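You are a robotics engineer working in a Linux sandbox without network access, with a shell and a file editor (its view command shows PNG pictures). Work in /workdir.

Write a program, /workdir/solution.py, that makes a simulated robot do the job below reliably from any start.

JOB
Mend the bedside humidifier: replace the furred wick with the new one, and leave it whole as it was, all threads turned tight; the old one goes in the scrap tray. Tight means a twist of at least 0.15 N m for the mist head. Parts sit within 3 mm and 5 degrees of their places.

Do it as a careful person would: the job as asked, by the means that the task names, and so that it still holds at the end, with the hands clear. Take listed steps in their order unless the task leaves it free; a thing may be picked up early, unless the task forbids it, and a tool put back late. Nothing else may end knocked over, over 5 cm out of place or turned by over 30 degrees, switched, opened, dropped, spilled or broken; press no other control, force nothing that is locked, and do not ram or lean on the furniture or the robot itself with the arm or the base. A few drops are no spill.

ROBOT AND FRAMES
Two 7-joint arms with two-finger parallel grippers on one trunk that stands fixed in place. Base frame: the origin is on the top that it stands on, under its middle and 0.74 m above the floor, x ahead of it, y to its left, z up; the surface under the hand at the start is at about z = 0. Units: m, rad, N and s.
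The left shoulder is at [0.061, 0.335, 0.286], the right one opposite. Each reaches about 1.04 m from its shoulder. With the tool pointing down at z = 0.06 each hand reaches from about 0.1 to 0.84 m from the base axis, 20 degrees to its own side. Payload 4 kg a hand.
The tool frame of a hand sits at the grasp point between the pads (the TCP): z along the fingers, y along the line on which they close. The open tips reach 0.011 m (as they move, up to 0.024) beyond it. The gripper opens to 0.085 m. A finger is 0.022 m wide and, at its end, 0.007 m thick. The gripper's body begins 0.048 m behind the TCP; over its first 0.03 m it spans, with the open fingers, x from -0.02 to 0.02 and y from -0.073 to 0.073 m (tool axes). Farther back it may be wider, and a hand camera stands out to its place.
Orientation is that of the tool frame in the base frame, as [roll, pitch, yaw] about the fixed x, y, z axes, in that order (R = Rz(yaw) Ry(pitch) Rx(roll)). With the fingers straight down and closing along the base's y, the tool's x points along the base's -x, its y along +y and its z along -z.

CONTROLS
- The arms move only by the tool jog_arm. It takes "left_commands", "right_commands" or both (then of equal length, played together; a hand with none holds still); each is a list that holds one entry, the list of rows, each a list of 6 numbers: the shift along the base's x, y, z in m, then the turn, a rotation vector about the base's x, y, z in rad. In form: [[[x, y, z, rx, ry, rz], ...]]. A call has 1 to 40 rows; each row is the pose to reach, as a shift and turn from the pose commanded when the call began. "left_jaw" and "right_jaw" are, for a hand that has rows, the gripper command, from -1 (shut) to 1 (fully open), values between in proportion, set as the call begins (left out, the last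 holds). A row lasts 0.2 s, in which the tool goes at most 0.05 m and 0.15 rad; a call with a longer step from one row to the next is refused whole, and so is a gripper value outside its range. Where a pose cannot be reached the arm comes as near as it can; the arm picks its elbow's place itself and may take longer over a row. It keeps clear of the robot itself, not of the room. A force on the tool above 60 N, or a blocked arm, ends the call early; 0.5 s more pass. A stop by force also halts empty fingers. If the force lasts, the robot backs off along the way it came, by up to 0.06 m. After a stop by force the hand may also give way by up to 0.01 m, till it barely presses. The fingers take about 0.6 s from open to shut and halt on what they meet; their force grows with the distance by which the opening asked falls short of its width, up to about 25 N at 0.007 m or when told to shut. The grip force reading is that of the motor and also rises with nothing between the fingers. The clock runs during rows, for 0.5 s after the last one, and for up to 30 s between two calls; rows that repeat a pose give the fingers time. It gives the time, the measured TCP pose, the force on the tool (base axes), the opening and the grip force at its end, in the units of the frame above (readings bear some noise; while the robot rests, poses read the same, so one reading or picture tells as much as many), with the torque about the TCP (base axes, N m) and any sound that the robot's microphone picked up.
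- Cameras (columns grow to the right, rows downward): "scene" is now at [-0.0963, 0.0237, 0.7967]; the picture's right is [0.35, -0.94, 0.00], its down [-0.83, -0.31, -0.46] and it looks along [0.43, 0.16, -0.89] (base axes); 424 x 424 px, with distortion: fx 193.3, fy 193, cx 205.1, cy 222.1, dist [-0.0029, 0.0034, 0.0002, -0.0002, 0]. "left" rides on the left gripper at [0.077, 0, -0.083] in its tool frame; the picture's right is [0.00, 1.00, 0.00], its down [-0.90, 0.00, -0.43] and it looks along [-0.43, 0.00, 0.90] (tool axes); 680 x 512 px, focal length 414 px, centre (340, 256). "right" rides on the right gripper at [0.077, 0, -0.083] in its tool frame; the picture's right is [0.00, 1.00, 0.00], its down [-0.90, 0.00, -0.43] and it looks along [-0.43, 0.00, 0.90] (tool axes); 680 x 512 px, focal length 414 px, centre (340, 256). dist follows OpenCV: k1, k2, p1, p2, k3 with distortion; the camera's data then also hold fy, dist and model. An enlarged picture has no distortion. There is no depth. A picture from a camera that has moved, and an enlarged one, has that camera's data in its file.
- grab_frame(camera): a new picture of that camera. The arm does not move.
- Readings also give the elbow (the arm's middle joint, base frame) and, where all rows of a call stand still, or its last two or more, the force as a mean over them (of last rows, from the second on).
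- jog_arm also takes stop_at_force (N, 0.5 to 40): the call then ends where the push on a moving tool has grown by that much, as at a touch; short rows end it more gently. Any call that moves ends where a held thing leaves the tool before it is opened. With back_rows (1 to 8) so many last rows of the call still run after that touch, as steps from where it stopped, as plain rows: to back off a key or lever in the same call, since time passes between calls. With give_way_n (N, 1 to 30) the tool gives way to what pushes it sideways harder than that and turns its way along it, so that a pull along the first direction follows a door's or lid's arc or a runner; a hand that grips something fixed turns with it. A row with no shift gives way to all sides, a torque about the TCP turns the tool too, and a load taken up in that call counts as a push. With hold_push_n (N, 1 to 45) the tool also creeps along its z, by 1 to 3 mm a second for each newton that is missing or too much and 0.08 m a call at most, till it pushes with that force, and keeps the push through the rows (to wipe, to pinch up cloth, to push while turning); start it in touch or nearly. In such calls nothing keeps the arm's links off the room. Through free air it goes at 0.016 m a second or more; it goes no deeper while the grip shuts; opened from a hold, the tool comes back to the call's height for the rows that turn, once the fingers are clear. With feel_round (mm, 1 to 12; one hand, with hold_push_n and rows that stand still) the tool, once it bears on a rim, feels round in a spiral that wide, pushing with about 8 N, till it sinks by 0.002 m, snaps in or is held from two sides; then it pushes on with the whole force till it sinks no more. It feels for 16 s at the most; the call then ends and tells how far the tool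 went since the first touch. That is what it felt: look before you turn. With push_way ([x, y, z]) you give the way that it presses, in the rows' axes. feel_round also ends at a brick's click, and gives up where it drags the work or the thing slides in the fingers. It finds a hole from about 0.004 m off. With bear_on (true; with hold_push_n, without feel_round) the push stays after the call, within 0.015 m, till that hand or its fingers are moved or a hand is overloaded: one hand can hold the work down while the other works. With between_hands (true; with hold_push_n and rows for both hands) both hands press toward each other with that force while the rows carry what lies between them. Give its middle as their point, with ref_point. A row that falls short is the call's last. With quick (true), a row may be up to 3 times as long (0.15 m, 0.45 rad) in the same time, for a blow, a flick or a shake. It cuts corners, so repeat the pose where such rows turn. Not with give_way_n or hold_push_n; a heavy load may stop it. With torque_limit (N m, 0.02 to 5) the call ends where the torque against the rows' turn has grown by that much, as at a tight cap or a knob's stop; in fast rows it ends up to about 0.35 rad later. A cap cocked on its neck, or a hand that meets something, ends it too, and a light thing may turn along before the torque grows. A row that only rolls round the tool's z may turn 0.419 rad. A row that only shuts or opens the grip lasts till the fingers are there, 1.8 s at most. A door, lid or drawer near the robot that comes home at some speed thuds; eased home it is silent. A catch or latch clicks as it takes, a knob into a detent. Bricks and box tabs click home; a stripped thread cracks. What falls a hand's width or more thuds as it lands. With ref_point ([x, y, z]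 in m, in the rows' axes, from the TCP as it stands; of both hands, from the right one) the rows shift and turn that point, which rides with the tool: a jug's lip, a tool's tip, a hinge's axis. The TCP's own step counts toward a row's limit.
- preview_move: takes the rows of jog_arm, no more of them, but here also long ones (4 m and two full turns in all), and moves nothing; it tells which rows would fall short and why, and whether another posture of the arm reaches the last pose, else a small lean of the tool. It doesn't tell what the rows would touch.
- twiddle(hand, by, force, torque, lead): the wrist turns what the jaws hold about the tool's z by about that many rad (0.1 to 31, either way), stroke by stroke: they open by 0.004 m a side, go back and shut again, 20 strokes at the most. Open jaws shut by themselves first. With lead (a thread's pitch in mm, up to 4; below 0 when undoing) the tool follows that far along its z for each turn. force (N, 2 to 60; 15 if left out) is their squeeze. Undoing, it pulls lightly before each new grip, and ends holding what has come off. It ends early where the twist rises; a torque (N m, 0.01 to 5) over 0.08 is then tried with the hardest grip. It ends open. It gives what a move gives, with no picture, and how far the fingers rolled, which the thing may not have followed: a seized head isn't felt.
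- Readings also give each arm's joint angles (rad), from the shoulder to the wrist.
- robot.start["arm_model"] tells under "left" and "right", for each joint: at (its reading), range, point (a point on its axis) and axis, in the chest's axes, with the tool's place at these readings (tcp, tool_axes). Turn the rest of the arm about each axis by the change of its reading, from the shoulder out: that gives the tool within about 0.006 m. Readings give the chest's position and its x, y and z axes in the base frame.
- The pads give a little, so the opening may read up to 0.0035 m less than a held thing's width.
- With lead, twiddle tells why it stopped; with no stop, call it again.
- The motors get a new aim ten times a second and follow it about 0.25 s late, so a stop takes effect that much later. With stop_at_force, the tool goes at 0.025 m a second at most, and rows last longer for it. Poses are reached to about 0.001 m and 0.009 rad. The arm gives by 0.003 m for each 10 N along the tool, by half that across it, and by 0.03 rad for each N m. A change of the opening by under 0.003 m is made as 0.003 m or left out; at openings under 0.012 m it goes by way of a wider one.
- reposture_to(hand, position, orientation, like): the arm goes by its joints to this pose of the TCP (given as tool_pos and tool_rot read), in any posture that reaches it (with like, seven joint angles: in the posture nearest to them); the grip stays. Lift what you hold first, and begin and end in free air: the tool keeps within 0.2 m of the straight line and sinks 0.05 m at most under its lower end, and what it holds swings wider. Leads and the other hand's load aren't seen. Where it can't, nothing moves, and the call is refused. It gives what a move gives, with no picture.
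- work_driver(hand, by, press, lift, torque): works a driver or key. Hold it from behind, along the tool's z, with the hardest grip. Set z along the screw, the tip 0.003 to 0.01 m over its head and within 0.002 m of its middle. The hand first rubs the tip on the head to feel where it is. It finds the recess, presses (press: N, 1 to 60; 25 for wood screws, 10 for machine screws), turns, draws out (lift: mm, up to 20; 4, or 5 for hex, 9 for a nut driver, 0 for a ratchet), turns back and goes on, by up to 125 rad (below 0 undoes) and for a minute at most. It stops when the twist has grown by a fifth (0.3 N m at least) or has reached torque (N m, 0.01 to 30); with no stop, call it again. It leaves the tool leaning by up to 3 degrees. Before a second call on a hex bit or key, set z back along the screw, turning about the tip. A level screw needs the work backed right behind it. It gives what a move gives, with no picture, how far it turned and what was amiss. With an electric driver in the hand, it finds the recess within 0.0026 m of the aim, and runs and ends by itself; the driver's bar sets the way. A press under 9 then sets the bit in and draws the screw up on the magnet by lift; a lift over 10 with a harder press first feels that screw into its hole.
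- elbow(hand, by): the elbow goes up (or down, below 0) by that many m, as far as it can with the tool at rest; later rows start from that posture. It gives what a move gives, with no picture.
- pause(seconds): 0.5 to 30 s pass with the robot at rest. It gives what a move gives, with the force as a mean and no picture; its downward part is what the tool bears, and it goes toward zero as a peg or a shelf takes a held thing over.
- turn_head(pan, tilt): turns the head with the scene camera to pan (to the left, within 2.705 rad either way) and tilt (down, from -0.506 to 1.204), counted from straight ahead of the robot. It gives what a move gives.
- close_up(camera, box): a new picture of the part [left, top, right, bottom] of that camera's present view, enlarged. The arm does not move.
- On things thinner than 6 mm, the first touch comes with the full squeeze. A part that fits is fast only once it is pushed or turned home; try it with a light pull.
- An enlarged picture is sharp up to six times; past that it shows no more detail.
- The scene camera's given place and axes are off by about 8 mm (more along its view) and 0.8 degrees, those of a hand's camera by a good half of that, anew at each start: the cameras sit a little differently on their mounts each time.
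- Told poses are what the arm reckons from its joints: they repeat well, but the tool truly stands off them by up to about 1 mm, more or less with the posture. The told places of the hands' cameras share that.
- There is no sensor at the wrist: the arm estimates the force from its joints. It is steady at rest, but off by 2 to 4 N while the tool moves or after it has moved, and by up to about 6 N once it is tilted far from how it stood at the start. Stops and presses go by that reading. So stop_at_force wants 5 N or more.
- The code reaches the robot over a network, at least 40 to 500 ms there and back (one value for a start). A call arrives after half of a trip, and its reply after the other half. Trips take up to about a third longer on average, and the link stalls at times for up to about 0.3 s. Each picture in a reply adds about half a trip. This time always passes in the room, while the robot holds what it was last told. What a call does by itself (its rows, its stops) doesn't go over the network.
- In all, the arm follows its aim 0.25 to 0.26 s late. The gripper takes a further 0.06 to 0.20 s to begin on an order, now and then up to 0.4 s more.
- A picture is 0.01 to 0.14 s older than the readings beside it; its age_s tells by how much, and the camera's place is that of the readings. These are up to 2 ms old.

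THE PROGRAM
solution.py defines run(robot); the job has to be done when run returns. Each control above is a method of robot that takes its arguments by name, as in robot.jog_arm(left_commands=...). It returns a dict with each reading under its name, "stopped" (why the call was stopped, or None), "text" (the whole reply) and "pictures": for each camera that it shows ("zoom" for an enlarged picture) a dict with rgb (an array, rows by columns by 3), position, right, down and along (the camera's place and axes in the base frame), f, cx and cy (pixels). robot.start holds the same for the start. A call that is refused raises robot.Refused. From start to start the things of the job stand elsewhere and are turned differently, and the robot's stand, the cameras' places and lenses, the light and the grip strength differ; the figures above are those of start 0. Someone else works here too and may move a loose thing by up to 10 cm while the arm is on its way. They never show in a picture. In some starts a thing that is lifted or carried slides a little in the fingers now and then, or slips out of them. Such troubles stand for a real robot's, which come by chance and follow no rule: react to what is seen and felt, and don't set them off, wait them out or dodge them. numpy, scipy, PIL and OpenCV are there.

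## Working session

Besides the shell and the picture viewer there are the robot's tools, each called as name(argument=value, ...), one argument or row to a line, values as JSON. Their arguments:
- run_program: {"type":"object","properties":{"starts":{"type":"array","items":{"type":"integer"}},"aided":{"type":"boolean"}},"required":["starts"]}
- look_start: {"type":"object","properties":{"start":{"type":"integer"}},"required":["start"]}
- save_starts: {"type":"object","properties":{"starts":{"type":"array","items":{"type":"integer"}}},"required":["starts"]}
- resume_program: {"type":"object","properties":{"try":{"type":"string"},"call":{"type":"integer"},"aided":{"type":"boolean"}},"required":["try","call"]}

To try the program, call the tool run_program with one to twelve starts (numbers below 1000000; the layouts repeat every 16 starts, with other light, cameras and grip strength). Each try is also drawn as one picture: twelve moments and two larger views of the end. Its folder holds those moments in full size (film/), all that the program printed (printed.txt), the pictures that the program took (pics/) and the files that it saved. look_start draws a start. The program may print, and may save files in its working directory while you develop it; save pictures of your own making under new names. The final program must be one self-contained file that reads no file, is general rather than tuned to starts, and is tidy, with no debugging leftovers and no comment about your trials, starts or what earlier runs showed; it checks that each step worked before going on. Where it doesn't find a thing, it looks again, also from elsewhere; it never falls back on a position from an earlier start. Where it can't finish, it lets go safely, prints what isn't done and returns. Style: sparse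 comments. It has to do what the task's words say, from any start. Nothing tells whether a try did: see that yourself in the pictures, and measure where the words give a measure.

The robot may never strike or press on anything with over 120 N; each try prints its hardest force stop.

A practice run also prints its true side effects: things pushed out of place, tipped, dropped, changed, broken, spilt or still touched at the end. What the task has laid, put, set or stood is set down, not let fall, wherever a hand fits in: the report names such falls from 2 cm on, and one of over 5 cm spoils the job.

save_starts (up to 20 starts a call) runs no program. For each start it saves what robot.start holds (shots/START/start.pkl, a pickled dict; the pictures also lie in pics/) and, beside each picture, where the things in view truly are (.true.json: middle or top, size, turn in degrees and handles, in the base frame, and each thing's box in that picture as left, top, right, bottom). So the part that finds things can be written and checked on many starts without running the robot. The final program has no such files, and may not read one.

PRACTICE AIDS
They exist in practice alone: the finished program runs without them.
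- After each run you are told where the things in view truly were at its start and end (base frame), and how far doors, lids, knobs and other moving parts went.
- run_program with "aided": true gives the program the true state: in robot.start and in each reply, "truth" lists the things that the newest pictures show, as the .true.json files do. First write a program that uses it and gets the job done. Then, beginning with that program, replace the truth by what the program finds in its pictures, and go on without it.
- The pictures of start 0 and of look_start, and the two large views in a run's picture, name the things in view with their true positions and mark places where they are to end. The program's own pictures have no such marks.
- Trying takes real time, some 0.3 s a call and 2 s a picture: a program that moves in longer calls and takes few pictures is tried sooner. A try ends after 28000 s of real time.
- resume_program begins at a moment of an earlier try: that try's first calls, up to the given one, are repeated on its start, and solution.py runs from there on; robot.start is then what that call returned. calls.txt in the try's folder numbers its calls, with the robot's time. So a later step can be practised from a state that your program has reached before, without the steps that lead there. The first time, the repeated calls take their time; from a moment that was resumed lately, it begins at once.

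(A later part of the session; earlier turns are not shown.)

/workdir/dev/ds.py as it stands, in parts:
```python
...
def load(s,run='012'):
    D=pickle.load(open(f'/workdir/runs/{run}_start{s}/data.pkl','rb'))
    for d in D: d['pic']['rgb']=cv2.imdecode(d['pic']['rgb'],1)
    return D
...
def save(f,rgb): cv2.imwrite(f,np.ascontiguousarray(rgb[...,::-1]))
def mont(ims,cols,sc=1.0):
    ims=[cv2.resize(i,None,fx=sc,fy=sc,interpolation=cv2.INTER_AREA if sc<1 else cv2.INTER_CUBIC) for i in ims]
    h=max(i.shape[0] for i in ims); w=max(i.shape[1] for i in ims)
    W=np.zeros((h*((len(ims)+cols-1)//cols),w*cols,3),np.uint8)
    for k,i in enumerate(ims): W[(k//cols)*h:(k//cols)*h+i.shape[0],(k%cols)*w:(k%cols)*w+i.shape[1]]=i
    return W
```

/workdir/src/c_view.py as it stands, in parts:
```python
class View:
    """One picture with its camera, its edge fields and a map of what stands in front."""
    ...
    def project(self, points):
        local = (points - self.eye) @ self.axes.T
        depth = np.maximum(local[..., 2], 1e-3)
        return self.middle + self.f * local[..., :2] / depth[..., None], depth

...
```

```bash
cd /workdir && cat src/g_arms.py
```

```text
class Arms:
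    """Moves one hand at a time; the other stays parked."""

    def __init__(self, robot, scene):
        self.robot, self.scene, self.now = robot, scene, robot.start
        self.shoulders = {side: np.array(robot.start["arm_model"][side]["point"][1]) + robot.start["chest position"]
                          for side in ("left", "right")}
        self.side = "left"
        self.load = None
        self.held = None

    def call(self, control, **arguments):
        try:
            self.now = getattr(self.robot, control)(**arguments)
        except self.robot.Refused as refusal:
            raise Trouble(f"{control} was refused: {refusal}") from None
        return self.now["stopped"] or ""

    def read(self, what, side=None):
        return np.array(self.now[f"{side or self.side}_{what}"])

    def axes(self, side=None):
        return Rotation.from_euler("xyz", self.read("tool_rot", side)).as_matrix().T

    def stance(self):
        x, y, z = self.axes()
        return self.unwound(np.r_[self.read("tool_pos"), np.arctan2(y[0], -y[1]), np.arctan2(-x[2], -z[2])])

    def stretch(self, stances):
        return stances[..., :3] - 0.31 * tool_axes(stances)[..., 2, :] - self.shoulders[self.side]

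    def bearing(self, stances):
        reach = self.stretch(stances)
        return np.arctan2(reach[..., 1], reach[..., 0])

    def unwound(self, stances):
        """The same stances, with the turn counted from the wrist's middle position."""
        stances, bearing = np.array(stances, float), self.bearing(stances)
        stances[..., 3] = bearing + wrap(stances[..., 3] - bearing)
        return stances

    def strain(self, stances):
        """A cost for how near the stances bring the joints to their ends."""
        reach = self.stretch(stances)
        length = np.linalg.norm(reach, axis=-1, keepdims=True)
        way = reach / length
        along = (length ** 2 + 0.42 ** 2 - 0.314 ** 2) / (2 * length)
        elbow = along * way + np.sqrt(np.maximum(0.42 ** 2 - along ** 2, 0)) * unit(UP - way * way[..., 2:])
        bend = np.arccos(np.clip((unit(reach - elbow) * tool_axes(stances)[..., 2, :]).sum(-1), -1, 1))
        twist = np.abs(wrap(stances[..., 3] - self.bearing(stances)))
        length = length[..., 0]
        aside = np.hypot(reach[..., 0], reach[..., 1])
        cost = 0.15 * twist ** 2 + 15 * np.maximum(np.abs(length - 0.48) - 0.17, 0) + 8 * np.maximum(0.2 - aside, 0)
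        cost += 4 * np.maximum(np.abs(bend - 1.15) - 0.65, 0)
        return np.where((np.abs(length - 0.488) < 0.24) & (np.abs(bend - 1.1) < 0.92) & (twist < 2.5), cost, np.inf)

    def hulls(self):
        cube, share = grid((-1, 1), (-1, 1), (-1, 1)), grid((0, 1), (0, 1), (0, 1))
        hulls = []
        for side, shoulder in self.shoulders.items():
            point, axes = self.read("tool_pos", side), self.axes(side)
            hulls += [point + (low + share * (high - low)) @ axes for low, high in hand_boxes(self.read("width", side))]
            joints = [shoulder * [1, 1, 0], shoulder, self.read("elbow", side), point - 0.31 * axes[2]]
            hulls += [middle + 0.05 * cube for a, b in zip(joints, joints[1:]) for middle in np.linspace(a, b, 7)]
        return hulls

    def carried(self):
        return np.r_[self.read("tool_pos") + self.held[:3] @ self.axes(), self.held[3:] @ self.axes()]

    def hold(self, name, pose):
        self.load = name
        self.held = np.r_[self.axes() @ (pose[:3] - self.read("tool_pos")), self.axes() @ pose[3:]]

    def rows(self, stances):
        turns = Rotation.from_matrix(np.swapaxes(tool_axes(stances), 1, 2) @ self.axes()).as_rotvec()
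        return {f"{self.side}_commands": [np.c_[stances[:, :3] - self.read("tool_pos"), turns].tolist()]}

    def reaches(self, path):
        legs = list(zip([self.stance(), *path], path))
        for coarse in (1, 2, 4):
            stances = np.concatenate([between(a, b, 0.1 * coarse, 0.4 * coarse)[1:] for a, b in legs])
            if len(stances) <= 40:
                break
        try:
            return "fall short" not in self.robot.preview_move(**self.rows(stances))["text"]
        except self.robot.Refused:
            return False

    def play(self, stances, width=None, **options):
        if width is not None:
            options[f"{self.side}_jaw"] = float(np.clip(width / 0.0425 - 1, -1, 1))
        for piece in np.array_split(stances, 1 + (len(stances) - 1) // 40):
            stopped = self.call("jog_arm", **self.rows(piece), **options)
            if self.load and ("left the tool" in stopped or self.read("width") < GRIPS[self.load][0] - 0.008):
                name, self.load = self.load, None
                raise Trouble(f"the {name} slipped out")
            if stopped:
                break
        return stopped

    def follow(self, path, width=None, pace=1.0):
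        """Go through the stances, easing into each."""
        legs = [between(a, b, 0.03 * pace, 0.095, ease=True)[1:] for a, b in zip([self.stance(), *path], path)]
        stopped = self.play(np.concatenate([np.r_[leg, leg[-1:]] for leg in legs]), width)
        miss = self.stance() - path[-1]
        if np.linalg.norm(miss[:3]) > 0.005 or np.abs(wrap(miss[3:])).max() > 0.04:
            raise Trouble(f"the arm did not get where it was sent ({stopped})")

    def lower(self, goal, force):
        """Go straight down until a touch; gives the height left over the goal."""
        start = np.r_[goal[:2], self.stance()[2], goal[3:]]
        self.play(np.r_[between(start, goal, 0.0025, 1), [goal]], stop_at_force=force)
        return self.stance()[2] - goal[2]

    def rise(self, by, width=None):
        self.follow([self.stance() + [0, 0, by, 0, 0]], width, 0.6)

    def jaws(self, width):
        self.play(np.tile(self.stance(), (5, 1)), width)

    def route(self, start, goal, cloud, margin):
        """Up, across and down, no higher than needed to clear everything."""
        for height in np.arange(max(start[2], goal[2]), 0.46, 0.01):
            first, second = np.r_[start[:2], height, start[3:]], np.r_[goal[:2], height, goal[3:]]
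            if self.scene.clearance(between(first, second, 0.02, 0.2), cloud).min() >= margin:
                break
        return [stance for stance, before in ((first, start), (second, first), (goal, second))
                if np.abs(stance - before).max() > 1e-4] or [goal]

    def way(self, goal, onward=()):
        """A route from here that the arm can follow, with the onward stances too; None if there is none."""
        start, cloud, margin = self.stance(), hand_cloud(OPEN), 0.035
        if self.load:
            cloud, margin = np.r_[hand_cloud(GRIPS[self.load][0]), SHAPES[self.load].skin(self.held)], 0.012
        path = self.route(start, goal, cloud, margin)
        if self.reaches([*path, *onward]):
            return path
        middle = np.r_[0.38, self.shoulders[self.side][1] / 3, 0.32, 0, 0]
        middle[3] = self.bearing(middle)
        path = self.route(start, middle, cloud, margin) + self.route(middle, goal, cloud, margin)
        return path if self.reaches([*path, *onward]) else None

    def park(self):
        """Bring the hand to its own side, out of the scene camera's view, in the arm's plain posture."""
        sign = np.sign(self.shoulders[self.side][1])
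        goal = np.array([0.3, 0.56 * sign, 0.4, 0, 0])
        goal[3] = self.bearing(goal)
        if np.linalg.norm((self.stance() - goal)[:3]) < 0.02:
            return
        path = self.way(goal) if "leaflet" in self.scene.poses else None
        if path:
            self.follow(path, None if self.load else OPEN)
            return
        self.play(between(self.stance(), self.stance() * [0.94, 1, 0, 1, 1] + [0, 0, 0.42, 0, 0], 0.03, 1))
        self.call("reposture_to", hand=self.side, position=goal[:3].tolist(),
                  orientation=Rotation.from_matrix(tool_axes(goal).T).as_euler("xyz").tolist(),
                  like=[float(-sign * goal[3]), 0.2, 0, 1.5, 0, 1.45, 0])


def between(start, goal, step, turn, ease=False):
    change = goal - start
    count = int(np.ceil(max(np.linalg.norm(change[:3]) / step, np.linalg.norm(change[3:]) / turn, 1)))
    share = np.linspace(0, 1, count + 1)
    return start + np.outer(share ** 2 * (3 - 2 * share) if ease else share, change)
```

```bash
cd /workdir && cat src/h_eyes.py
```

```text
class Eyes:
    """Takes pictures and keeps the scene up to date from them."""

    def __init__(self, robot, scene, arms):
        self.robot, self.scene, self.arms = robot, scene, arms
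        self.mounts = {camera: np.zeros(6) for camera in ("scene", "left", "right")}
        self.woods = {}
        self.whole = None

    def look(self, camera, middle=None, width=0.3):
        if camera == "scene":
            size = np.array(self.robot.start["pictures"]["scene"]["rgb"].shape[1::-1])
            box = np.r_[0, 0, size]
            if middle is not None:
                pixel, depth = self.whole.project(middle[:3])
                half = np.clip(0.5 * width * self.whole.f / depth, size.min() / 12, size.min() / 2)
                pixel = np.clip(pixel, half, size - half)
                box = np.r_[pixel - half, pixel + half]
            picture = self.robot.close_up(camera=camera, box=[int(edge) for edge in box])["pictures"]["zoom"]
        else:
            picture = self.robot.grab_frame(camera=camera)["pictures"][camera]
        view = View(camera, picture, self.mounts[camera])
        view.robot = self.arms.hulls()
        self.balance(view)
        return view

    def both(self, middle):
        return [self.look(self.arms.side), self.look("scene", middle)]

    def balance(self, view):
        """Take the board's wood as the measure for colours."""
        if "board" in self.scene.poses:
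            board = self.scene.poses["board"]
            local = grid(np.linspace(-0.26, 0.26, 36), np.linspace(-0.13, 0.13, 18), [BOARD_TOP])
            points = board[:3] + local @ Flat.axes(board[None])[0]
            self.uncover(None, [view])
            pixels, depth = view.project(points[self.scene.floor(points) < BOARD_TOP + 0.001])
            pixels = pixels[view.sees(pixels, depth)]
            if len(pixels) > 40:
                self.woods[view.camera] = np.median(view.sample(view.tone, pixels), axis=0)
        view.wood = self.woods.get(view.camera, view.wood)

    def uncover(self, name, views):
        """Let everything but this thing hide what is behind it."""
        hulls = self.scene.hulls((name,))
        if self.arms.load not in (None, name):
            hulls += SHAPES[self.arms.load].hulls(self.arms.carried())
        for view in views:
            view.cover(hulls)

    def place(self, name, guesses, views, spread, least):
        """Find a thing that stays level."""
        shape = self.scene.shape(name)
        self.uncover(name, views)
        pose, merit = search(shape, guesses, views, SWIVEL if isinstance(shape, Flat) else SLIDE, spread)
        if merit > least:
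            self.scene.poses[name] = pose
        return merit > least

    def on_board(self, step, turns, margin):
        board = self.scene.poses["board"]
        x, y, turn = grid(*(np.arange(-half - margin, half + margin, step) for half in BOARD.boxes[0, 3:5]), turns).T
        points = board[:3] + np.c_[x, y, 0 * x + BOARD_TOP] @ Flat.axes(board[None])[0]
        return np.c_[points, np.cos(turn), np.sin(turn), 0 * turn]

    def track(self, name, views, wide=False):
        """Find the body or the tray again: where it was, or else farther off."""
        pose, level = self.scene.poses.get(name), name == "tray"
        if pose is not None and self.place(name, around(pose, 0.008, 0.004), views, 0.003, 0.4):
            return True
        if pose is not None and not wide:
            guesses = around(pose, 0.13, 0.009, np.arange(-0.8, 0.81, 0.16) if level else (0.0,))
        else:
            guesses = self.on_board(0.01, np.arange(0, np.pi, 0.17) if level else (0.0,), 0.05)
            guesses[:, 3:] = guesses[:, 3:] if level else UP
        return self.place(name, guesses, views, 0.006, 0.5)

    def first_look(self):
        """Find the board and what stands on and behind it, with the scene camera alone."""
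        scene = self.scene
        x, y, turn = grid(np.arange(0.1, 0.9, 0.025), np.arange(-0.6, 0.61, 0.025), np.arange(36) * np.pi / 36).T
        for pan, tilt in ((0.0, 1.1), (0.5, 1.0), (-0.5, 1.0), (0.0, 0.8)):
            self.arms.call("turn_head", pan=pan, tilt=tilt)
            self.whole = self.look("scene")
            if self.place("board", np.c_[x, y, 0 * x, np.cos(turn), np.sin(turn), 0 * x], [self.whole], 0.014, 0.45):
                break
        else:
            raise Trouble("the parts board is not to be seen")
        view = self.look("scene", scene.poses["board"], 0.9)
        scene.poses["board"], = adjust([(BOARD, scene.poses["board"], SWIVEL)], [view, self.whole],
                                       (0.012, 0.006, 0.003), self.mounts, {"scene": DOUBTS["scene"]})
        guesses = around(scene.poses["board"], 0.6, 0.02, np.arange(-0.8, 0.81, 0.1))
        outward = guesses[:, :3] - scene.poses["board"][:3]
        guesses[:, 3:] *= np.where(np.cross(guesses[:, 3:], outward)[:, 2:] < 0, -1, 1)
        self.place("leaflet", guesses[scene.inset("board", guesses[:, :3]) < -0.08], [self.whole], 0.012, 0.25)
        if not self.track("body", [view]):
            raise Trouble("the humidifier is not to be seen")
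        self.track("tray", [view])
        self.sight("new wick", [view], wide=True)
        return view

    def find_sockets(self, views):
        guesses = self.on_board(0.006, (0.0,), -0.015)
        guesses[:, 3:] = UP
        for name in ("socket 1", "socket 2"):
            free = self.scene.gaps(guesses[:, :3] + 0.018 * UP, ("table", "board", name)) > 0.012
            self.place(name, guesses[free], views, 0.003, 0.35)

    def calibrate(self, views, overhead=None):
        """Fit the hand camera's mount to views from round the body, and the scene camera's with it."""
        scene, side = self.scene, self.arms.side
        before, seen = scene.poses["body"], []
        for view in views:
            self.uncover("body", [view])
            seen.append(search(scene.shape("body"), around(before, 0.04, 0.005), [view], SLIDE, 0.004)[0])
        shift = np.r_[np.median(seen, axis=0)[:3] - before[:3], 0, 0, 0] * (overhead is not None)
        things = [(scene.shape("body"), before + shift, SLIDE), (BOARD, scene.poses["board"] + shift, SWIVEL)]
        mounts, loose = dict(self.mounts), {side: DOUBTS["hand"]}
        body, board = adjust(things, views, (0.014, 0.01, 0.006, 0.003, 0.002, 0.0012), mounts, loose)
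        if overhead is not None:
            mounts["scene"] = mounts["scene"] + np.r_[overhead.told[0] @ (body - before)[:3], 0, 0, 0]
            things = [(things[0][0], body, 0.01 * SLIDE), (BOARD, board, 0.01 * SWIVEL)]
            self.uncover("body", [overhead])
            adjust(things, [overhead], (0.01, 0.006, 0.004, 0.003), mounts, {"scene": DOUBTS["scene"]})
        if min(support(things[0][0], body[None], [view], 0.001)[0][0] for view in views) < 0.5:
            return False
        self.mounts = mounts
        if overhead is not None:
            self.whole.mount(mounts["scene"])
            for name in scene.poses.keys() - {"mast"}:
                scene.poses[name] = scene.poses[name] + np.r_[(body - before)[:3], 0, 0, 0]
            scene.poses["board"] = board
        scene.poses["body"] = body
        return True

    def seeds(self, name, view, near=None):
        """Guesses for a part that may lie anywhere and anyhow."""
        scene, shape, axes = self.scene, SHAPES[name], all_axes(name)

        def wanted(points):
            if near is not None:
                return np.linalg.norm((points - near[:3])[:, :2], axis=1) < 0.12
            return scene.inset("board", points) > -0.35

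        view.cover([hull for other in ("leaflet", "mast") if other in scene.poses
                    for hull in FURNITURE[other].hulls(scene.poses[other])])
        guesses = []
        for pixel in hints(view, shape.colour, wanted):
            floors = [float(scene.floor(view.on_level(pixel, 0.02))[0])]
            if np.linalg.norm((view.on_level(pixel, 0.11)[0] - scene.poses["body"][:3])[:2]) < 0.08:
                floors += [0.05, 0.082]
            for floor, along in grid(floors, shape.z[-1] * np.array([0] if name == "mist head" else [-0.6, 0, 0.6, 1])):
                heights = floor + shape.depth(axes) + along * axes[:, 2]
                guesses.append(np.c_[view.on_level(np.tile(pixel, (len(axes), 1)), heights) - along * axes, axes])
        return guesses

    def sight(self, name, views, wide=False, near=None):
        """Find a part, near its last place or anywhere in the views, and tell whether it sits on the body."""
        scene, shape = self.scene, SHAPES[name]
        last, fitted = scene.where(name), dict(scene.fitted)
        on_body = wide or last is not None and np.linalg.norm((last - scene.poses["body"])[:2]) < 0.01
        if name in STUBS and on_body and fitted.keys() <= {name}:
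            if self.track("body", views):
                pose, merit = search(STUBS[name], scene.seat(name)[None], views, np.diag([0.001, 0.001, 0.004, 0, 0, 0])[:3], 0.002)
                if merit > 0.3:
                    scene.forget(name)
                    scene.fitted[name] = SEATS[name]
                    return True
            if not wide:
                return False
        scene.fitted.pop(name, None)
        guesses = [] if last is None else [around(last, 0.012, 0.004)]
        if wide:
            guesses += [guess for view in views for guess in self.seeds(name, view, near)]
        self.uncover(name, views)
        pose, merit = None, 0
        if guesses:
            pose, merit = search(shape, np.concatenate(guesses), views, FREE, *((0.005, 24) if wide else (0.003, 4)),
                                 lambda poses: scene.doubt(name, poses))
        if merit < (0.42 if wide else 0.3):
            scene.fitted = fitted
            return False
        if name in STUBS and pose[5] < 0:
            pose[3:] *= -1
        scene.poses[name] = self.settled(name, pose, merit, views)
        self.check_seat(name, views)
        return True

    def settled(self, name, pose, merit, views):
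        """Prefer the plain reading, that the part stands on the floor, if it fits as well."""
        shape = SHAPES[name]
        rest = self.scene.floor(pose[None, :3])[0] + shape.z[-1] + 0.001 * (name in STUBS)
        if tilt_of(pose[3:]) < 0.15 and abs(pose[2] - rest) < 0.007:
            plain, = adjust([(shape, np.r_[pose[:2], rest, UP], SLIDE)], views, (0.003, 0.002, 0.0012))
            if rate(shape, plain[None], views, 0.0005)[0] > merit - 0.12:
                return plain
        return pose

    def check_seat(self, name, views):
        scene, pose = self.scene, self.scene.poses[name]
        height = pose[2] - BOARD_TOP
        most = 0.003 if name == "hood" else 0.009
        if name in STUBS or not -0.003 < height - SEATS[name] < most or tilt_of(pose[3:]) > 0.07:
            return
        if name != "hood" and np.linalg.norm((pose - scene.poses["body"])[:2]) > 0.004:
            self.track("body", views)
            if np.linalg.norm((pose - scene.poses["body"])[:2]) > 0.004:
                return
        scene.forget(name)
        scene.fitted[name] = height
        scene.poses["body"] = np.r_[pose[:2], BOARD_TOP, UP]

    def in_hand(self, views):
        """See how the carried part lies between the fingers now."""
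        name, pose, axes = self.arms.load, self.arms.carried(), self.arms.axes()
        x, y, z = np.c_[axes, np.zeros((3, 3))]
        spin = np.c_[np.zeros((3, 3)), axes]
        freedoms = np.array([0.004 * x, 0.0005 * y, 0.004 * z, 0.02 * spin[0], 0.15 * spin[1], 0.02 * spin[2]])
        shifts = grid(np.arange(-3, 4) * 0.003, np.arange(-3, 4) * 0.003, np.arange(-3, 4) * 0.07)
        self.uncover(name, views)
        guesses = moved(np.tile(pose, (len(shifts), 1)), shifts @ np.array([x, z, spin[1]]))
        pose, merit = search(SHAPES[name], guesses, views, freedoms, 0.002, 5)
        if merit > 0.25:
            self.arms.hold(name, pose)

    def unchanged(self, name, view):
        pose = self.scene.where(name)
        stub = name in STUBS and name in self.scene.fitted
        self.uncover("body" if name in self.scene.fitted else name, [view])
        return pose is not None and rate(STUBS[name] if stub else self.scene.shape(name), pose[None], [view], 0.001)[0] > 0.5
```

```bash
cd /workdir && cat dev/base.py dev/ds.py dev/t8.py dev/t9.py dev/lib0.py; ls runs; cat solution.py; ls runs/012_start0 runs/012_start0/* | head -80
```

```text
import sys,time,glob,pickle; sys.path.insert(0,'/workdir/dev')
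from ds import *
from ds import load as dload
for _f in sorted(glob.glob('/workdir/src/[a-y]_*.py')): exec(compile(open(_f).read(),_f,'exec'))
np.set_printoptions(precision=2,suppress=True,linewidth=170)
def draw(im,view,shape,pose,col=(0,0,255),z=1):
    P,W,ok=[i[0] for i in shape.outline(pose[None],view.eye)]
    px,d=view.project(P); ok=ok&view.sees(px,d)
    for p in px[ok]: cv2.circle(im,tuple(np.int32(((p+.5)*z-.5)*16).tolist()),16,col,-1,cv2.LINE_AA,4)
    return im
def flatpose(t,turn=0,z=0): return np.r_[t['centre'][:2],z,heading(np.radians(t['yaw'])+turn)]
XY=np.diag([.02,.02,0,0,0,0])[:2]; XYT=np.diag([.02,.02,0,0,0,.05])[[0,1,5]]
DOUBT={'hand':np.r_[[.004]*3,[.008]*3],'scene':np.r_[.008,.008,.012,[.014]*3]}
import pickle,cv2,numpy as np,glob,os
def load(s,run='012'):
    D=pickle.load(open(f'/workdir/runs/{run}_start{s}/data.pkl','rb'))
    for d in D: d['pic']['rgb']=cv2.imdecode(d['pic']['rgb'],1)
    return D
S=[0,1,2,6,7,9,11,14,15,21,24,29]
def save(f,rgb): cv2.imwrite(f,np.ascontiguousarray(rgb[...,::-1]))
def mont(ims,cols,sc=1.0):
    ims=[cv2.resize(i,None,fx=sc,fy=sc,interpolation=cv2.INTER_AREA if sc<1 else cv2.INTER_CUBIC) for i in ims]
    h=max(i.shape[0] for i in ims); w=max(i.shape[1] for i in ims)
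    W=np.zeros((h*((len(ims)+cols-1)//cols),w*cols,3),np.uint8)
    for k,i in enumerate(ims): W[(k//cols)*h:(k//cols)*h+i.shape[0],(k%cols)*w:(k%cols)*w+i.shape[1]]=i
    return W
from base import *
class Fake:
    class Refused(Exception): pass
    def __init__(s,n):
        s.D=load(n); s.start=pickle.load(open(f'shots/{n}/start.pkl','rb')); s.i=1
    def turn_head(s,**k): return dict(s.start,**s.D[1]['read'],stopped=None)
    def close_up(s,camera,box): s.i+=1; return {'pictures':{'zoom':s.D[min(s.i-1,2)]['pic']}}
import base
_s=search
def search(*a,**k):
    t=time.time(); r=_s(*a,**k); LOG.append(f'{r[1]:.2f}/{time.time()-t:.1f}s'); return r
base.search=search
N={'board':'humidifier parts board','body':'humidifier body','tray':'scrap tray','leaflet':'humidifier leaflet','new wick':'new wick'}
def errs(sc,T): return ' '.join(f"{k}={np.linalg.norm(sc.poses[k][:2]-T[v]['centre'][:2])*1000:.1f}" if k in sc.poses else k+'=NONE' for k,v in N.items())
ims=[]
for n in ([int(a) for a in sys.argv[1:]] or S):
    LOG=[]; r=Fake(n); sc=Scene(); arms=Arms(r,sc); ey=Eyes(r,sc,arms); T=r.D[-1]['truth']
    ov=ey.first_look(); print(n,errs(sc,T),LOG); LOG=[]
    arms.side=r.D[3]['hand']; V=[]
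    for d in r.D[4:8]:
        arms.now=dict(arms.now,**d['read']); r.grab_frame=lambda camera: {'pictures':{camera:d['pic']}}; V.append(ey.look(arms.side))
    ok=ey.calibrate(V,ov); ey.track('tray',[ov]+V); ey.sight('new wick',[ov]+V); ey.find_sockets([ov,V[0]])
    print('   ',ok,errs(sc,T),LOG)
    im=r.D[2]['pic']['rgb'].copy(); ov.cover([])
    for k,p in sc.poses.items():
        if k!='mast': draw(im,ov,sc.shape(k),p)
    ims.append(im)
save('v/a.png',mont(ims,4))
exec(open('dev/t8.py').read().split('ims=[]')[0])
ims=[]
for n in [int(a) for a in sys.argv[1:]]:
    LOG=[]; r=Fake(n); sc=Scene(); arms=Arms(r,sc); ey=Eyes(r,sc,arms); T=r.D[-1]['truth']
    H=[]; _h=base.hints if not hasattr(base,'_h') else base._h; base._h=_h
    base.hints=lambda v,*a,**k:(H.append((_h(v,*a,**k),v.front.copy())),H[-1][0])[1]
    ov=ey.first_look(); im=r.D[2]['pic']['rgb'].copy(); im[H[0][1]<8]//=2
    for i,p in enumerate(H[0][0]): cv2.circle(im,tuple(map(int,p)),6,(255,0,0)); cv2.putText(im,str(i),tuple(map(int,p)),0,.5,(255,0,255))
    ov.cover([]); draw(im,ov,SHAPES['new wick'],sc.poses['new wick']); ims+= [im,np.uint8(ov.likeness('white')[...,None]*[255,255,255])]
save('v/a.png',mont(ims,4))
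import numpy as np, cv2, pickle, time
T0=time.time()
from scipy.spatial.transform import Rotation as Rot
np.set_printoptions(precision=4, suppress=True, linewidth=150)
def down(yaw=0.0, pitch=0.0):
    return Rot.from_euler('z',yaw)*Rot.from_euler('y',-pitch)*Rot.from_matrix(np.diag([-1.,1,-1]))
class Bot:
    def __init__(s, robot):
        s.r=robot; s.last=robot.start; s.truth={}
        s.note(robot.start)
    def note(s,r):
        if 'left_tool_pos' in r: s.last=r
        for t in r.get('truth') or []: s.truth[t['name']]=t
        return r
    def pos(s,h): return np.array(s.last[h+'_tool_pos'])
    def rot(s,h): return Rot.from_euler('xyz',s.last[h+'_tool_rot'])
    def show(s,h,tag=''):
        r=s.last
        extra=[l for l in r['text'].split('\n') if not l.startswith(('left_','right_','chest','head','time')) and 'joints allow' not in l]
        print(f"{tag} wall={time.time()-T0:.0f} t={r["time"]} {h} p={r[h+'_tool_pos']} r={r[h+'_tool_rot']} F={r[h+'_wrist_force']} T={r[h+'_wrist_torque']} w={r[h+'_width']} g={r[h+'_finger_force']} {str(extra)[:230]}")
    def rows(s,h,rows,jaw=None,tag='',**k):
        a={h+'_commands':[[list(map(float,x)) for x in rows]]}
        if jaw is not None: a[h+'_jaw']=float(jaw)
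        r=s.note(s.r.jog_arm(**a,**k)); s.show(h,tag); return r
    def rel(s,h,d=(0,0,0),rv=(0,0,0),step=0.03,astep=0.12,hold=0,**k):
        d=np.array(d,float); rv=np.array(rv,float)
        n=int(max(1,np.ceil(np.linalg.norm(d)/step),np.ceil(np.linalg.norm(rv)/astep)))
        rows=[np.r_[d,rv]*i/n for i in range(1,n+1)]+[np.r_[d,rv]]*hold
        return s.rows(h,rows,**k)
    def go(s,h,p,R=None,**k):
        rv=(R*s.rot(h).inv()).as_rotvec() if R is not None else np.zeros(3)
        return s.rel(h,np.array(p)-s.pos(h),rv,**k)
    def grip(s,h,w,n=4,**k):
        return s.rows(h,[np.zeros(6)]*n,jaw=np.clip(w/0.085*2-1,-1,1),**k)
    def pic(s,c):
        return s.note(s.r.grab_frame(camera=c))['pictures'][c]
    def zoom(s,c,box):
        return s.note(s.r.close_up(camera=c,box=[int(b) for b in box]))['pictures']['zoom']
    def tr(s,*names):
        for n,t in s.truth.items():
            if not names or any(m in n for m in names): print('   truth',n,t.get('centre',t.get('top')),t['size'],t['yaw'],t.get("tilt"),t.get('foot_top_z'))
def proj(pic,P):
    d=np.asarray(P,float)-pic['position']
    z=d@pic['along']
    return np.stack([pic['cx']+pic['f']*(d@pic['right'])/z, pic['cy']+pic.get('fy',pic['f'])*(d@pic['down'])/z],-1)
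002_start12
004_start12
005_start12
006_start12
007_start12
008_start12
009_start12
010_start2
011_start1
011_start10
011_start13
011_start3
011_start4
011_start5
011_start7
011_start8
012_start0
012_start1
012_start11
012_start14
012_start15
012_start2
012_start21
012_start24
012_start29
012_start6
012_start7
012_start9
import numpy as np, cv2, pickle, time
T0=time.time()
from scipy.spatial.transform import Rotation as Rot
np.set_printoptions(precision=4, suppress=True, linewidth=150)
def down(yaw=0.0, pitch=0.0):
    return Rot.from_euler('z',yaw)*Rot.from_euler('y',-pitch)*Rot.from_matrix(np.diag([-1.,1,-1]))
class Bot:
    def __init__(s, robot):
        s.r=robot; s.last=robot.start; s.truth={}
        s.note(robot.start)
    def note(s,r):
        if 'left_tool_pos' in r: s.last=r
        for t in r.get('truth') or []: s.truth[t['name']]=t
        return r
    def pos(s,h): return np.array(s.last[h+'_tool_pos'])
    def rot(s,h): return Rot.from_euler('xyz',s.last[h+'_tool_rot'])
    def show(s,h,tag=''):
        r=s.last
        extra=[l for l in r['text'].split('\n') if not l.startswith(('left_','right_','chest','head','time')) and 'joints allow' not in l]
        print(f"{tag} wall={time.time()-T0:.0f} t={r["time"]} {h} p={r[h+'_tool_pos']} r={r[h+'_tool_rot']} F={r[h+'_wrist_force']} T={r[h+'_wrist_torque']} w={r[h+'_width']} g={r[h+'_finger_force']} {str(extra)[:230]}")
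    def rows(s,h,rows,jaw=None,tag='',**k):
        a={h+'_commands':[[list(map(float,x)) for x in rows]]}
        if jaw is not None: a[h+'_jaw']=float(jaw)
        r=s.note(s.r.jog_arm(**a,**k)); s.show(h,tag); return r
    def rel(s,h,d=(0,0,0),rv=(0,0,0),step=0.03,astep=0.12,hold=0,**k):
        d=np.array(d,float); rv=np.array(rv,float)
        n=int(max(1,np.ceil(np.linalg.norm(d)/step),np.ceil(np.linalg.norm(rv)/astep)))
        rows=[np.r_[d,rv]*i/n for i in range(1,n+1)]+[np.r_[d,rv]]*hold
        return s.rows(h,rows,**k)
    def go(s,h,p,R=None,**k):
        rv=(R*s.rot(h).inv()).as_rotvec() if R is not None else np.zeros(3)
        return s.rel(h,np.array(p)-s.pos(h),rv,**k)
    def grip(s,h,w,n=4,**k):
        return s.rows(h,[np.zeros(6)]*n,jaw=np.clip(w/0.085*2-1,-1,1),**k)
    def pic(s,c):
        return s.note(s.r.grab_frame(camera=c))['pictures'][c]
    def zoom(s,c,box):
        return s.note(s.r.close_up(camera=c,box=[int(b) for b in box]))['pictures']['zoom']
    def tr(s,*names):
        for n,t in s.truth.items():
            if not names or any(m in n for m in names): print('   truth',n,t.get('centre',t.get('top')),t['size'],t['yaw'],t.get("tilt"),t.get('foot_top_z'))
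def proj(pic,P):
    d=np.asarray(P,float)-pic['position']
    z=d@pic['along']
    return np.stack([pic['cx']+pic['f']*(d@pic['right'])/z, pic['cy']+pic.get('fy',pic['f'])*(d@pic['down'])/z],-1)
def run(robot):
    b=Bot(robot); D=[]; log=[]
    b.show=lambda h,tag='': log.append((tag,h,b.last['time'],b.last[h+'_tool_pos'],b.last[h+'_joint angles'],b.last['stopped']))
    def keep(tag,pic,h=None):
        p=dict(pic); p['rgb']=cv2.imencode('.png',p['rgb'])[1]
        D.append(dict(tag=tag,pic=p,truth={k:dict(v) for k,v in b.truth.items()},hand=h,read={k:v for k,v in b.last.items() if k.startswith(('left_','right_'))}))
    def P(n): return np.array(b.truth[n]['centre'])
    def rep(h,p,yaw):
        sg=1 if h=='left' else -1
        be=np.arctan2(p[1]-sg*0.33,p[0]-0.06)
        j7=(np.pi-be+yaw+np.pi)%(2*np.pi)-np.pi
        b.note(robot.reposture_to(hand=h,position=list(p),orientation=list(down(yaw).as_euler('xyz')),like=[-sg*be,0.2,0,1.5,0,1.45,-sg*j7])); b.show(h,'rep')
    for h,sg in (('left',1),('right',-1)):
        p=b.pos(h); b.go(h,[p[0]-0.03,p[1],0.42])
    for h,sg in (('left',1),('right',-1)):
        rep(h,[0.30,sg*0.60,0.40],sg*np.pi/2*2+sg*0.85)
    b.note(robot.turn_head(pan=0.0,tilt=1.1))
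    pic=b.pic('scene'); keep('scene',pic)
    keep('scene1',b.zoom('scene',[0,0,424,424]))
    c=P('humidifier parts board'); uv=proj(pic,c); r=pic['f']*0.47
    keep('scene2',b.zoom('scene',[uv[0]-r,uv[1]-r,uv[0]+r,uv[1]+r]))
    c=P('humidifier body'); h='left' if c[1]>0.02 or P('new wick')[2]<0.03 else 'right'; sg=1 if h=='left' else -1
    be=np.arctan2(c[1]-sg*0.33,c[0]-0.06); y0=be+np.pi
    rep(h,[c[0],c[1],0.38],y0); keep('high',b.pic(h),h)
    b.go(h,[c[0],c[1],0.38],down(y0+1.5,-0.2)); keep('high',b.pic(h),h)
    for yaw,z in ((y0+1.57,0.22),(y0,0.20),(y0-1.57,0.22),(y0-1.57,0.30)):
        b.go(h,[c[0],c[1],z],down(yaw)); keep('cal',b.pic(h),h)
    for n,z in (('scrap tray',0.24),('new wick',0.25),('new wick',0.16)):
        if n not in b.truth: continue
        p=P(n); be=np.arctan2(p[1]-sg*0.33,p[0]-0.06)
        if p[0]>0.7: p[0]=0.68
        b.go(h,[p[0],p[1],z],down(be+np.pi-0.5)); keep(n,b.pic(h),h)
    pickle.dump(D,open('data.pkl','wb'))
    open('log.txt','w').write('\n'.join(map(str,log)))
runs/012_start0/calls.txt
runs/012_start0/data.pkl
runs/012_start0/film.png
runs/012_start0/log.txt
runs/012_start0/printed.txt
runs/012_start0/solution.py

runs/012_start0:
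calls.txt
data.pkl
film
film.png
log.txt
pics
printed.txt
solution.py

runs/012_start0/film:
00_0s.png
01_11s.png
02_18s.png
03_18s.png
04_20s.png
05_25s.png
06_31s.png
07_39s.png
08_45s.png
09_45s.png
10_51s.png
11_51s.png

runs/012_start0/pics:
000_left.json
000_left.png
000_right.json
000_right.png
000_scene.json
000_scene.png
008_scene.json
008_scene.png
009_zoom.json
009_zoom.png
010_zoom.json
010_zoom.png
012_left.json
012_left.png
015_left.json
015_left.png
018_left.json
018_left.png
020_left.json
020_left.png
023_left.json
023_left.png
025_left.json
025_left.png
028_left.json
028_left.png
030_left.json
030_left.png
033_left.json
033_left.png
```

View /workdir/start0/pics/000_scene.png

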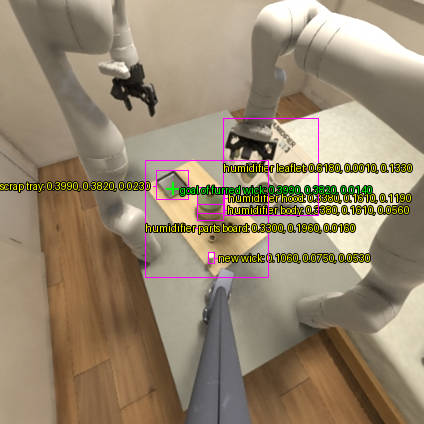

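```bash
cd /workdir && cat > dev/t10.py <<'EOF'
from base import *
ims=[]
for n in S:
    D=load(n); d=D[2]; T=D[-1]['truth']; v=View('scene',d['pic'],np.zeros(6))
    if 'new wick' not in T: continue
    p=np.int32(v.project(np.array(T['new wick']['centre']))[0]); print(n,T['new wick']['centre'],T['new wick']['tilt'],d['pic']['rgb'].shape,round(v.f))
    im=cv2.copyMakeBorder(d['pic']['rgb'],50,50,50,50,0)
    ims.append(im[p[1]:p[1]+100,p[0]:p[0]+100])
save('v/a.png',mont(ims,4,3))
EOF
python dev/t10.py
```

```text
0 [0.106, 0.075, 0.053] 0 (424, 424, 3) 449
1 [0.307, -0.203, 0.053] 0 (424, 424, 3) 450
2 [0.159, -0.233, 0.011] 90 (424, 424, 3) 450
6 [0.209, -0.073, 0.053] 0 (424, 424, 3) 448
7 [0.302, -0.162, 0.053] 0 (424, 424, 3) 450
9 [0.235, -0.166, 0.053] 0 (424, 424, 3) 451
11 [0.261, 0.06, 0.053] 0 (424, 424, 3) 449
14 [0.43, 0.099, 0.053] 0 (424, 424, 3) 450
15 [0.251, 0.076, 0.053] 0 (424, 424, 3) 450
21 [0.206, -0.204, 0.053] 0 (424, 424, 3) 452
24 [0.221, -0.216, 0.053] 0 (424, 424, 3) 450
29 [0.236, -0.237, 0.053] 0 (424, 424, 3) 450
```

View /workdir/v/a.png

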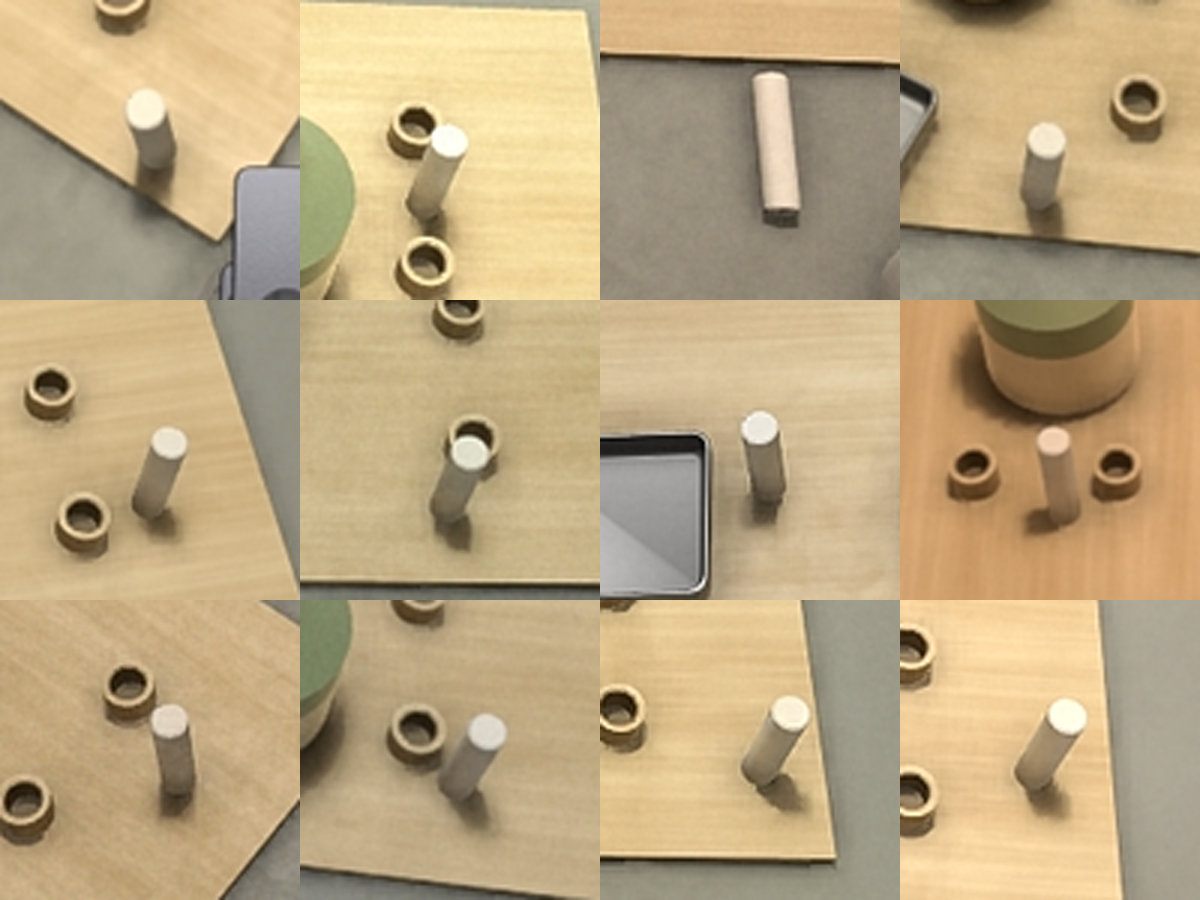

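```bash
cd /workdir && cat dev/e8.py; cut -c1-330 runs/011_start3/printed.txt | tail -60
```

```text
class Log(Bot):
    held=None; prev={}; rel0=None
    def show(s,h,tag=''):
        r=s.last
        extra=[l for l in r['text'].split('\n') if not l.startswith(('left_','right_','chest','head','time')) and 'joints allow' not in l]
        msg=''
        for t in r.get('truth') or []:
            n=t['name']
            if 'centre' not in t: continue
            v=np.r_[t['centre'],t['yaw'],t['tilt']]
            if n==s.held:
                rel=s.rot(h).inv().apply(v[:3]-s.pos(h))
                msg+=f' HELD {n} rel={np.round(rel*1000,1)} tilt={t["tilt"]} yaw={t["yaw"]}'
            elif n in s.prev and (np.abs(v-s.prev[n])>[.0025,.0025,.0025,3,2]).any():
                msg+=f' MOVED {n} {s.prev[n]} -> {v}'
            s.prev[n]=v
        print(f"{tag} t={r['time']} p={r[h+'_tool_pos']} F={r[h+'_wrist_force']} Tz={r[h+'_wrist_torque'][2]} w={r[h+'_width']} g={r[h+'_finger_force']} {str(extra)[:150] if extra else ''}{msg}")
def run(robot):
    b=Log(robot); h='right'
    def P(n): return np.array(b.truth[n]['centre'])
    def top(n): return b.truth[n]['foot_top_z'][1]
    b.go('left',[0.30,0.55,0.40],down(0.9))
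    b.go(h,[b.pos(h)[0]-0.05,-0.3,0.38])
    b.pic('scene')
    bd=b.truth['humidifier parts board']; a=np.radians(bd['yaw']); ex=np.array([np.cos(a),np.sin(a)])
    hood_at=P('humidifier parts board')[:2]+0.35*ex+[0.05,0]; head_at=hood_at+[0.11,0]
    Z=0.25
    def fetch(n,dz,w,lift,R=down(0)):
        print('--- fetch',n)
        b.go(h,[*P(n)[:2],Z],R,jaw=w/0.0425-1)
        for k in range(2):
            b.pic(h)
            b.go(h,[*P(n)[:2],top(n)+dz+0.05],R,hold=1)
        if b.truth[n]['tilt']>10: raise RuntimeError('tipped '+n)
        b.go(h,[*P(n)[:2],top(n)+dz],R,step=0.01)
        b.grip(h,0); b.held=n
    def lost():
        if b.last[h+'_width']<0.015 or 'left' in (b.last['stopped'] or ''):
            print('LOST',b.last['text']); b.held=None; b.pic(h); b.pic('scene'); b.tr(); raise RuntimeError('lost')
    def carry(p,R=None,**k):
        b.go(h,p,R,**k); lost()
    def lower(z,w=0.07):
        p=b.pos(h); carry([p[0],p[1],z+0.012]); b.pic(h)
        b.rel(h,[0,0,-0.03],step=0.003,stop_at_force=7); b.held=None; b.grip(h,w)
        b.go(h,[p[0],p[1],Z])
    try:
        fetch('humidifier hood',0.003,0.07,0.06)
        carry(b.pos(h)+[0,0,0.07],step=0.015); b.pic(h); carry([*hood_at,0.235]); lower(0.085)
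        fetch('mist head',-0.004,0.07,0)
        b.rows(h,[np.zeros(6)]*5,hold_push_n=8); b.tr('body','mist')
        b.rows(h,[[0,0,0,0,0,0.05*k] for k in range(1,11)],hold_push_n=8); b.tr('body','mist')
        r=b.note(robot.twiddle(hand=h,by=-25,lead=-2.0,force=20)); b.show(h,'tw'); b.tr('body','mist')
        carry(b.pos(h)+[0,0,0.04],step=0.01); b.pic(h); carry([*head_at,0.175],down(0)); lower(0.03)
        n='furred wick'; print('--- fetch',n)
        c=P('humidifier body'); R=down(0,0.75)
        b.go(h,[c[0],c[1],Z],down(0),jaw=0.05/0.0425-1); b.pic(h); c=P(n)
        g=np.array([c[0],c[1],0.109])-R.apply([0,0,0.016])
        b.go(h,g+[0,0,0.05],R); b.pic(h); b.go(h,g,R,step=0.01); b.grip(h,0); b.held=n; b.pic(h)
        carry(b.pos(h)+[0,0,0.085],step=0.015); b.pic(h)
        t=P('scrap tray'); R2=down(0,-0.7)
        g=np.array([t[0]+0.034,t[1],0.036])-R2.apply([0,0,0.016])
        carry([t[0],t[1],0.2]); carry([g[0],g[1],0.15],R2); b.pic(h); carry(g+[0,0,0.01],step=0.015)
        b.rel(h,[0,0,-0.02],step=0.002,stop_at_force=6); b.pic(h); b.held=None; b.grip(h,0.04); b.rel(h,[0,0,0.12]); b.pic(h); b.tr('furred')
        b.go(h,[t[0],t[1],Z],down(0))
        fetch('new wick',0.009,0.05,0)
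        carry(b.pos(h)+[0,0,0.11],step=0.02); b.pic(h); c=P('humidifier body')
        carry([c[0],c[1],0.215],hold=1); b.pic(h)
        d=P('humidifier body')-P('new wick'); carry(b.pos(h)+[d[0],d[1],-0.008],hold=1)
        b.rel(h,[0,0,-0.09],step=0.003,stop_at_force=8); b.held=None; b.grip(h,0.05); b.rel(h,[0,0,0.05]); b.pic(h); b.tr('new')
        b.go(h,[c[0],c[1],Z])
        fetch('mist head',-0.004,0.07,0)
        carry(b.pos(h)+[0,0,0.13],step=0.02); b.pic(h); c=P('humidifier body')
        carry([c[0],c[1],0.165],hold=1); b.pic(h)
        d=P('humidifier body')-P('mist head'); carry(b.pos(h)+[d[0],d[1],-0.008],hold=1)
        b.rel(h,[0,0,-0.04],step=0.002,stop_at_force=7); b.held=None; b.tr('body','mist')
        r=b.note(robot.twiddle(hand=h,by=25,lead=2.0,force=20,torque=0.2)); b.show(h,'tw'); b.tr('body','mist')
        b.grip(h,0); b.rows(h,[np.zeros(6)]*5,hold_push_n=8)
        for k in range(5):
            b.rows(h,[[0,0,0,0,0,-0.025*min(k,2)] for k in range(1,5)],hold_push_n=8); b.tr('body','mist')
        b.grip(h,0.07); b.tr('body','mist'); b.go(h,[c[0],c[1],Z],down(0))
        fetch('humidifier hood',0.003,0.07,0)
        carry(b.pos(h)+[0,0,0.15],step=0.02); b.pic(h); c=P('humidifier body')
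        carry([c[0],c[1],0.225],hold=1); b.pic(h)
        d=P('humidifier body')-P('humidifier hood'); carry(b.pos(h)+[d[0],d[1],-0.01],hold=1)
        b.rel(h,[0,0,-0.06],step=0.003,stop_at_force=8); b.held=None; b.grip(h,0.07); b.rel(h,[0,0,0.08]); b.pic(h); b.tr()
    except RuntimeError as e: print('END',e)
 t=2.7 p=[0.2998, 0.5498, 0.3996] F=[0.3, -1.0, -1.8] Tz=-0.01 w=0.0851 g=0.2 
 t=5.6 p=[0.3235, -0.3003, 0.3804] F=[0.9, 1.5, -1.3] Tz=-0.11 w=0.0851 g=0.0 
--- fetch humidifier hood
 t=9.7 p=[0.2636, 0.0841, 0.2495] F=[-0.5, -1.3, -2.3] Tz=-0.09 w=0.0704 g=0.0 
 t=11.5 p=[0.2644, 0.0837, 0.213] F=[0.4, 0.4, -1.5] Tz=0.1 w=0.0704 g=0.0 
 t=13.2 p=[0.2643, 0.0838, 0.2133] F=[0.7, 0.2, -1.7] Tz=0.1 w=0.0704 g=0.1 
 t=15.2 p=[0.2635, 0.0848, 0.163] F=[-1.6, -1.0, -0.8] Tz=0.01 w=0.0704 g=0.2 
 t=17.4 p=[0.2636, 0.0844, 0.1634] F=[-0.8, -1.1, -1.8] Tz=0.02 w=0.0333 g=20.5 
 t=19.2 p=[0.2635, 0.0844, 0.2329] F=[0.8, 0.0, -2.7] Tz=-0.12 w=0.0333 g=20.4  HELD humidifier hood rel=[-0.3 -0.6 44.9] tilt=0 yaw=-133.0
 t=23.3 p=[0.381, -0.2999, 0.2349] F=[-0.5, 0.7, -1.2] Tz=-0.05 w=0.0333 g=20.2  HELD humidifier hood rel=[ 0.2 -1.3 44.9] tilt=0 yaw=-133.0
 t=25.2 p=[0.381, -0.2992, 0.0964] F=[0.2, -0.2, -0.5] Tz=-0.05 w=0.0333 g=20.4  HELD humidifier hood rel=[ 0.2 -0.9 44.4] tilt=0 yaw=-133.0
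 t=27.7 p=[0.3811, -0.2994, 0.0853] F=[-1.2, -0.7, -1.0] Tz=0.11 w=0.0333 g=20.3 ["stopped in row 6 (right hand): the force on the tool changed by as much as was asked; the commanded pose now lies on the row's line, as far along as HELD humidifier hood rel=[ 0.3 -0.8 44.3] tilt=0 yaw=-133.0
 t=29.7 p=[0.3813, -0.2994, 0.0853] F=[-1.0, -0.9, -1.3] Tz=0.1 w=0.0704 g=0.2 
 t=31.7 p=[0.3802, -0.3003, 0.2511] F=[0.0, -0.3, -0.3] Tz=-0.04 w=0.0704 g=0.0 
--- fetch mist head
 t=35.3 p=[0.2638, 0.0849, 0.2488] F=[-0.4, -0.7, -0.6] Tz=0.01 w=0.0704 g=0.0 
 t=37.4 p=[0.2643, 0.0834, 0.1679] F=[-0.8, -1.0, -1.6] Tz=-0.01 w=0.0704 g=0.1 
 t=39.1 p=[0.2643, 0.0835, 0.1682] F=[-0.8, -0.8, -1.0] Tz=-0.01 w=0.0704 g=0.1 
 t=41.1 p=[0.2634, 0.0842, 0.1181] F=[-0.2, 0.4, -0.3] Tz=0.08 w=0.0704 g=0.0 
 t=43.6 p=[0.2638, 0.0835, 0.1187] F=[-1.1, -3.1, 1.8] Tz=0.13 w=0.0429 g=21.0 
 t=45.4 p=[0.2637, 0.0835, 0.1187] F=[-1.8, -4.7, 7.4] Tz=0.19 w=0.0429 g=20.5  HELD mist head rel=[-0.2  0.5 13.7] tilt=0 yaw=-133.0
   truth humidifier body [0.264, 0.084, 0.056] [0.112, 0.112, 0.092] -133.0 0 [0.01, 0.102]
   truth mist head [0.264, 0.084, 0.105] [0.044, 0.044, 0.034] -133.0 0 [0.088, 0.122]
 t=48.2 p=[0.263, 0.0836, 0.1186] F=[-1.7, -5.9, 8.8] Tz=-0.05 w=0.0424 g=20.4  HELD mist head rel=[-1.  -0.1 13.6] tilt=0 yaw=-106.0
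   truth humidifier body [0.264, 0.084, 0.056] [0.112, 0.112, 0.092] -133.0 0 [0.01, 0.102]
   truth mist head [0.264, 0.084, 0.105] [0.044, 0.044, 0.034] -106.0 0 [0.088, 0.122]
tw t=118.7 p=[0.2635, 0.083, 0.1233] F=[-0.5, -0.2, -1.3] Tz=-0.02 w=0.064 g=0.1 ['fingers rolled: -13.788', 'strokes: 5'] HELD mist head rel=[-0.8 -0.8 13.3] tilt=0 yaw=-37.0
   truth humidifier body [0.264, 0.084, 0.056] [0.112, 0.112, 0.092] -133.0 0 [0.01, 0.102]
   truth mist head [0.264, 0.084, 0.11] [0.044, 0.044, 0.034] -37.0 0 [0.093, 0.126]
 t=120.3 p=[0.2633, 0.083, 0.1632] F=[0.5, 0.6, -1.6] Tz=-0.14 w=0.064 g=0.0  HELD mist head rel=[-0.4 -1.2 53.2] tilt=0 yaw=-37.0
 t=125.3 p=[0.4902, -0.2987, 0.1755] F=[-0.3, 0.4, -2.1] Tz=-0.06 w=0.064 g=0.0  HELD mist head rel=[224.3 383.8  65.3] tilt=0 yaw=-37.0
 t=127.9 p=[0.4911, -0.3, 0.0416] F=[0.7, -1.0, -1.6] Tz=0.02 w=0.064 g=0.0  HELD mist head rel=[225.5 384.9 -68.6] tilt=0 yaw=-37.0
 t=131.2 p=[0.4912, -0.3002, 0.0178] F=[-1.1, -0.5, 1.3] Tz=0.1 w=0.064 g=0.1 ["stopped in row 10 (right hand): the force on the tool changed by as much as was asked; the commanded pose now lies on the row's line, as far along a
 t=133.1 p=[0.4914, -0.3001, 0.0178] F=[-0.3, -0.4, -0.1] Tz=0.09 w=0.0701 g=0.1 
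 t=136.2 p=[0.4897, -0.2982, 0.2487] F=[-2.0, 0.5, -2.0] Tz=-0.04 w=0.0701 g=0.2 
--- fetch furred wick
 t=140.2 p=[0.2636, 0.0836, 0.2503] F=[-0.6, -1.2, 1.0] Tz=0.0 w=0.0499 g=0.0 
Traceback (most recent call last):
  File "solution.py", line 101, in run
    b.go(h,[c[0],c[1],Z],down(0),jaw=0.05/0.0425-1); b.pic(h); c=P(n)
                                                                 ~^^^
  File "solution.py", line 65, in P
    def P(n): return np.array(b.truth[n]['centre'])
                              ~~~~~~~^^^
KeyError: 'furred wick'
```

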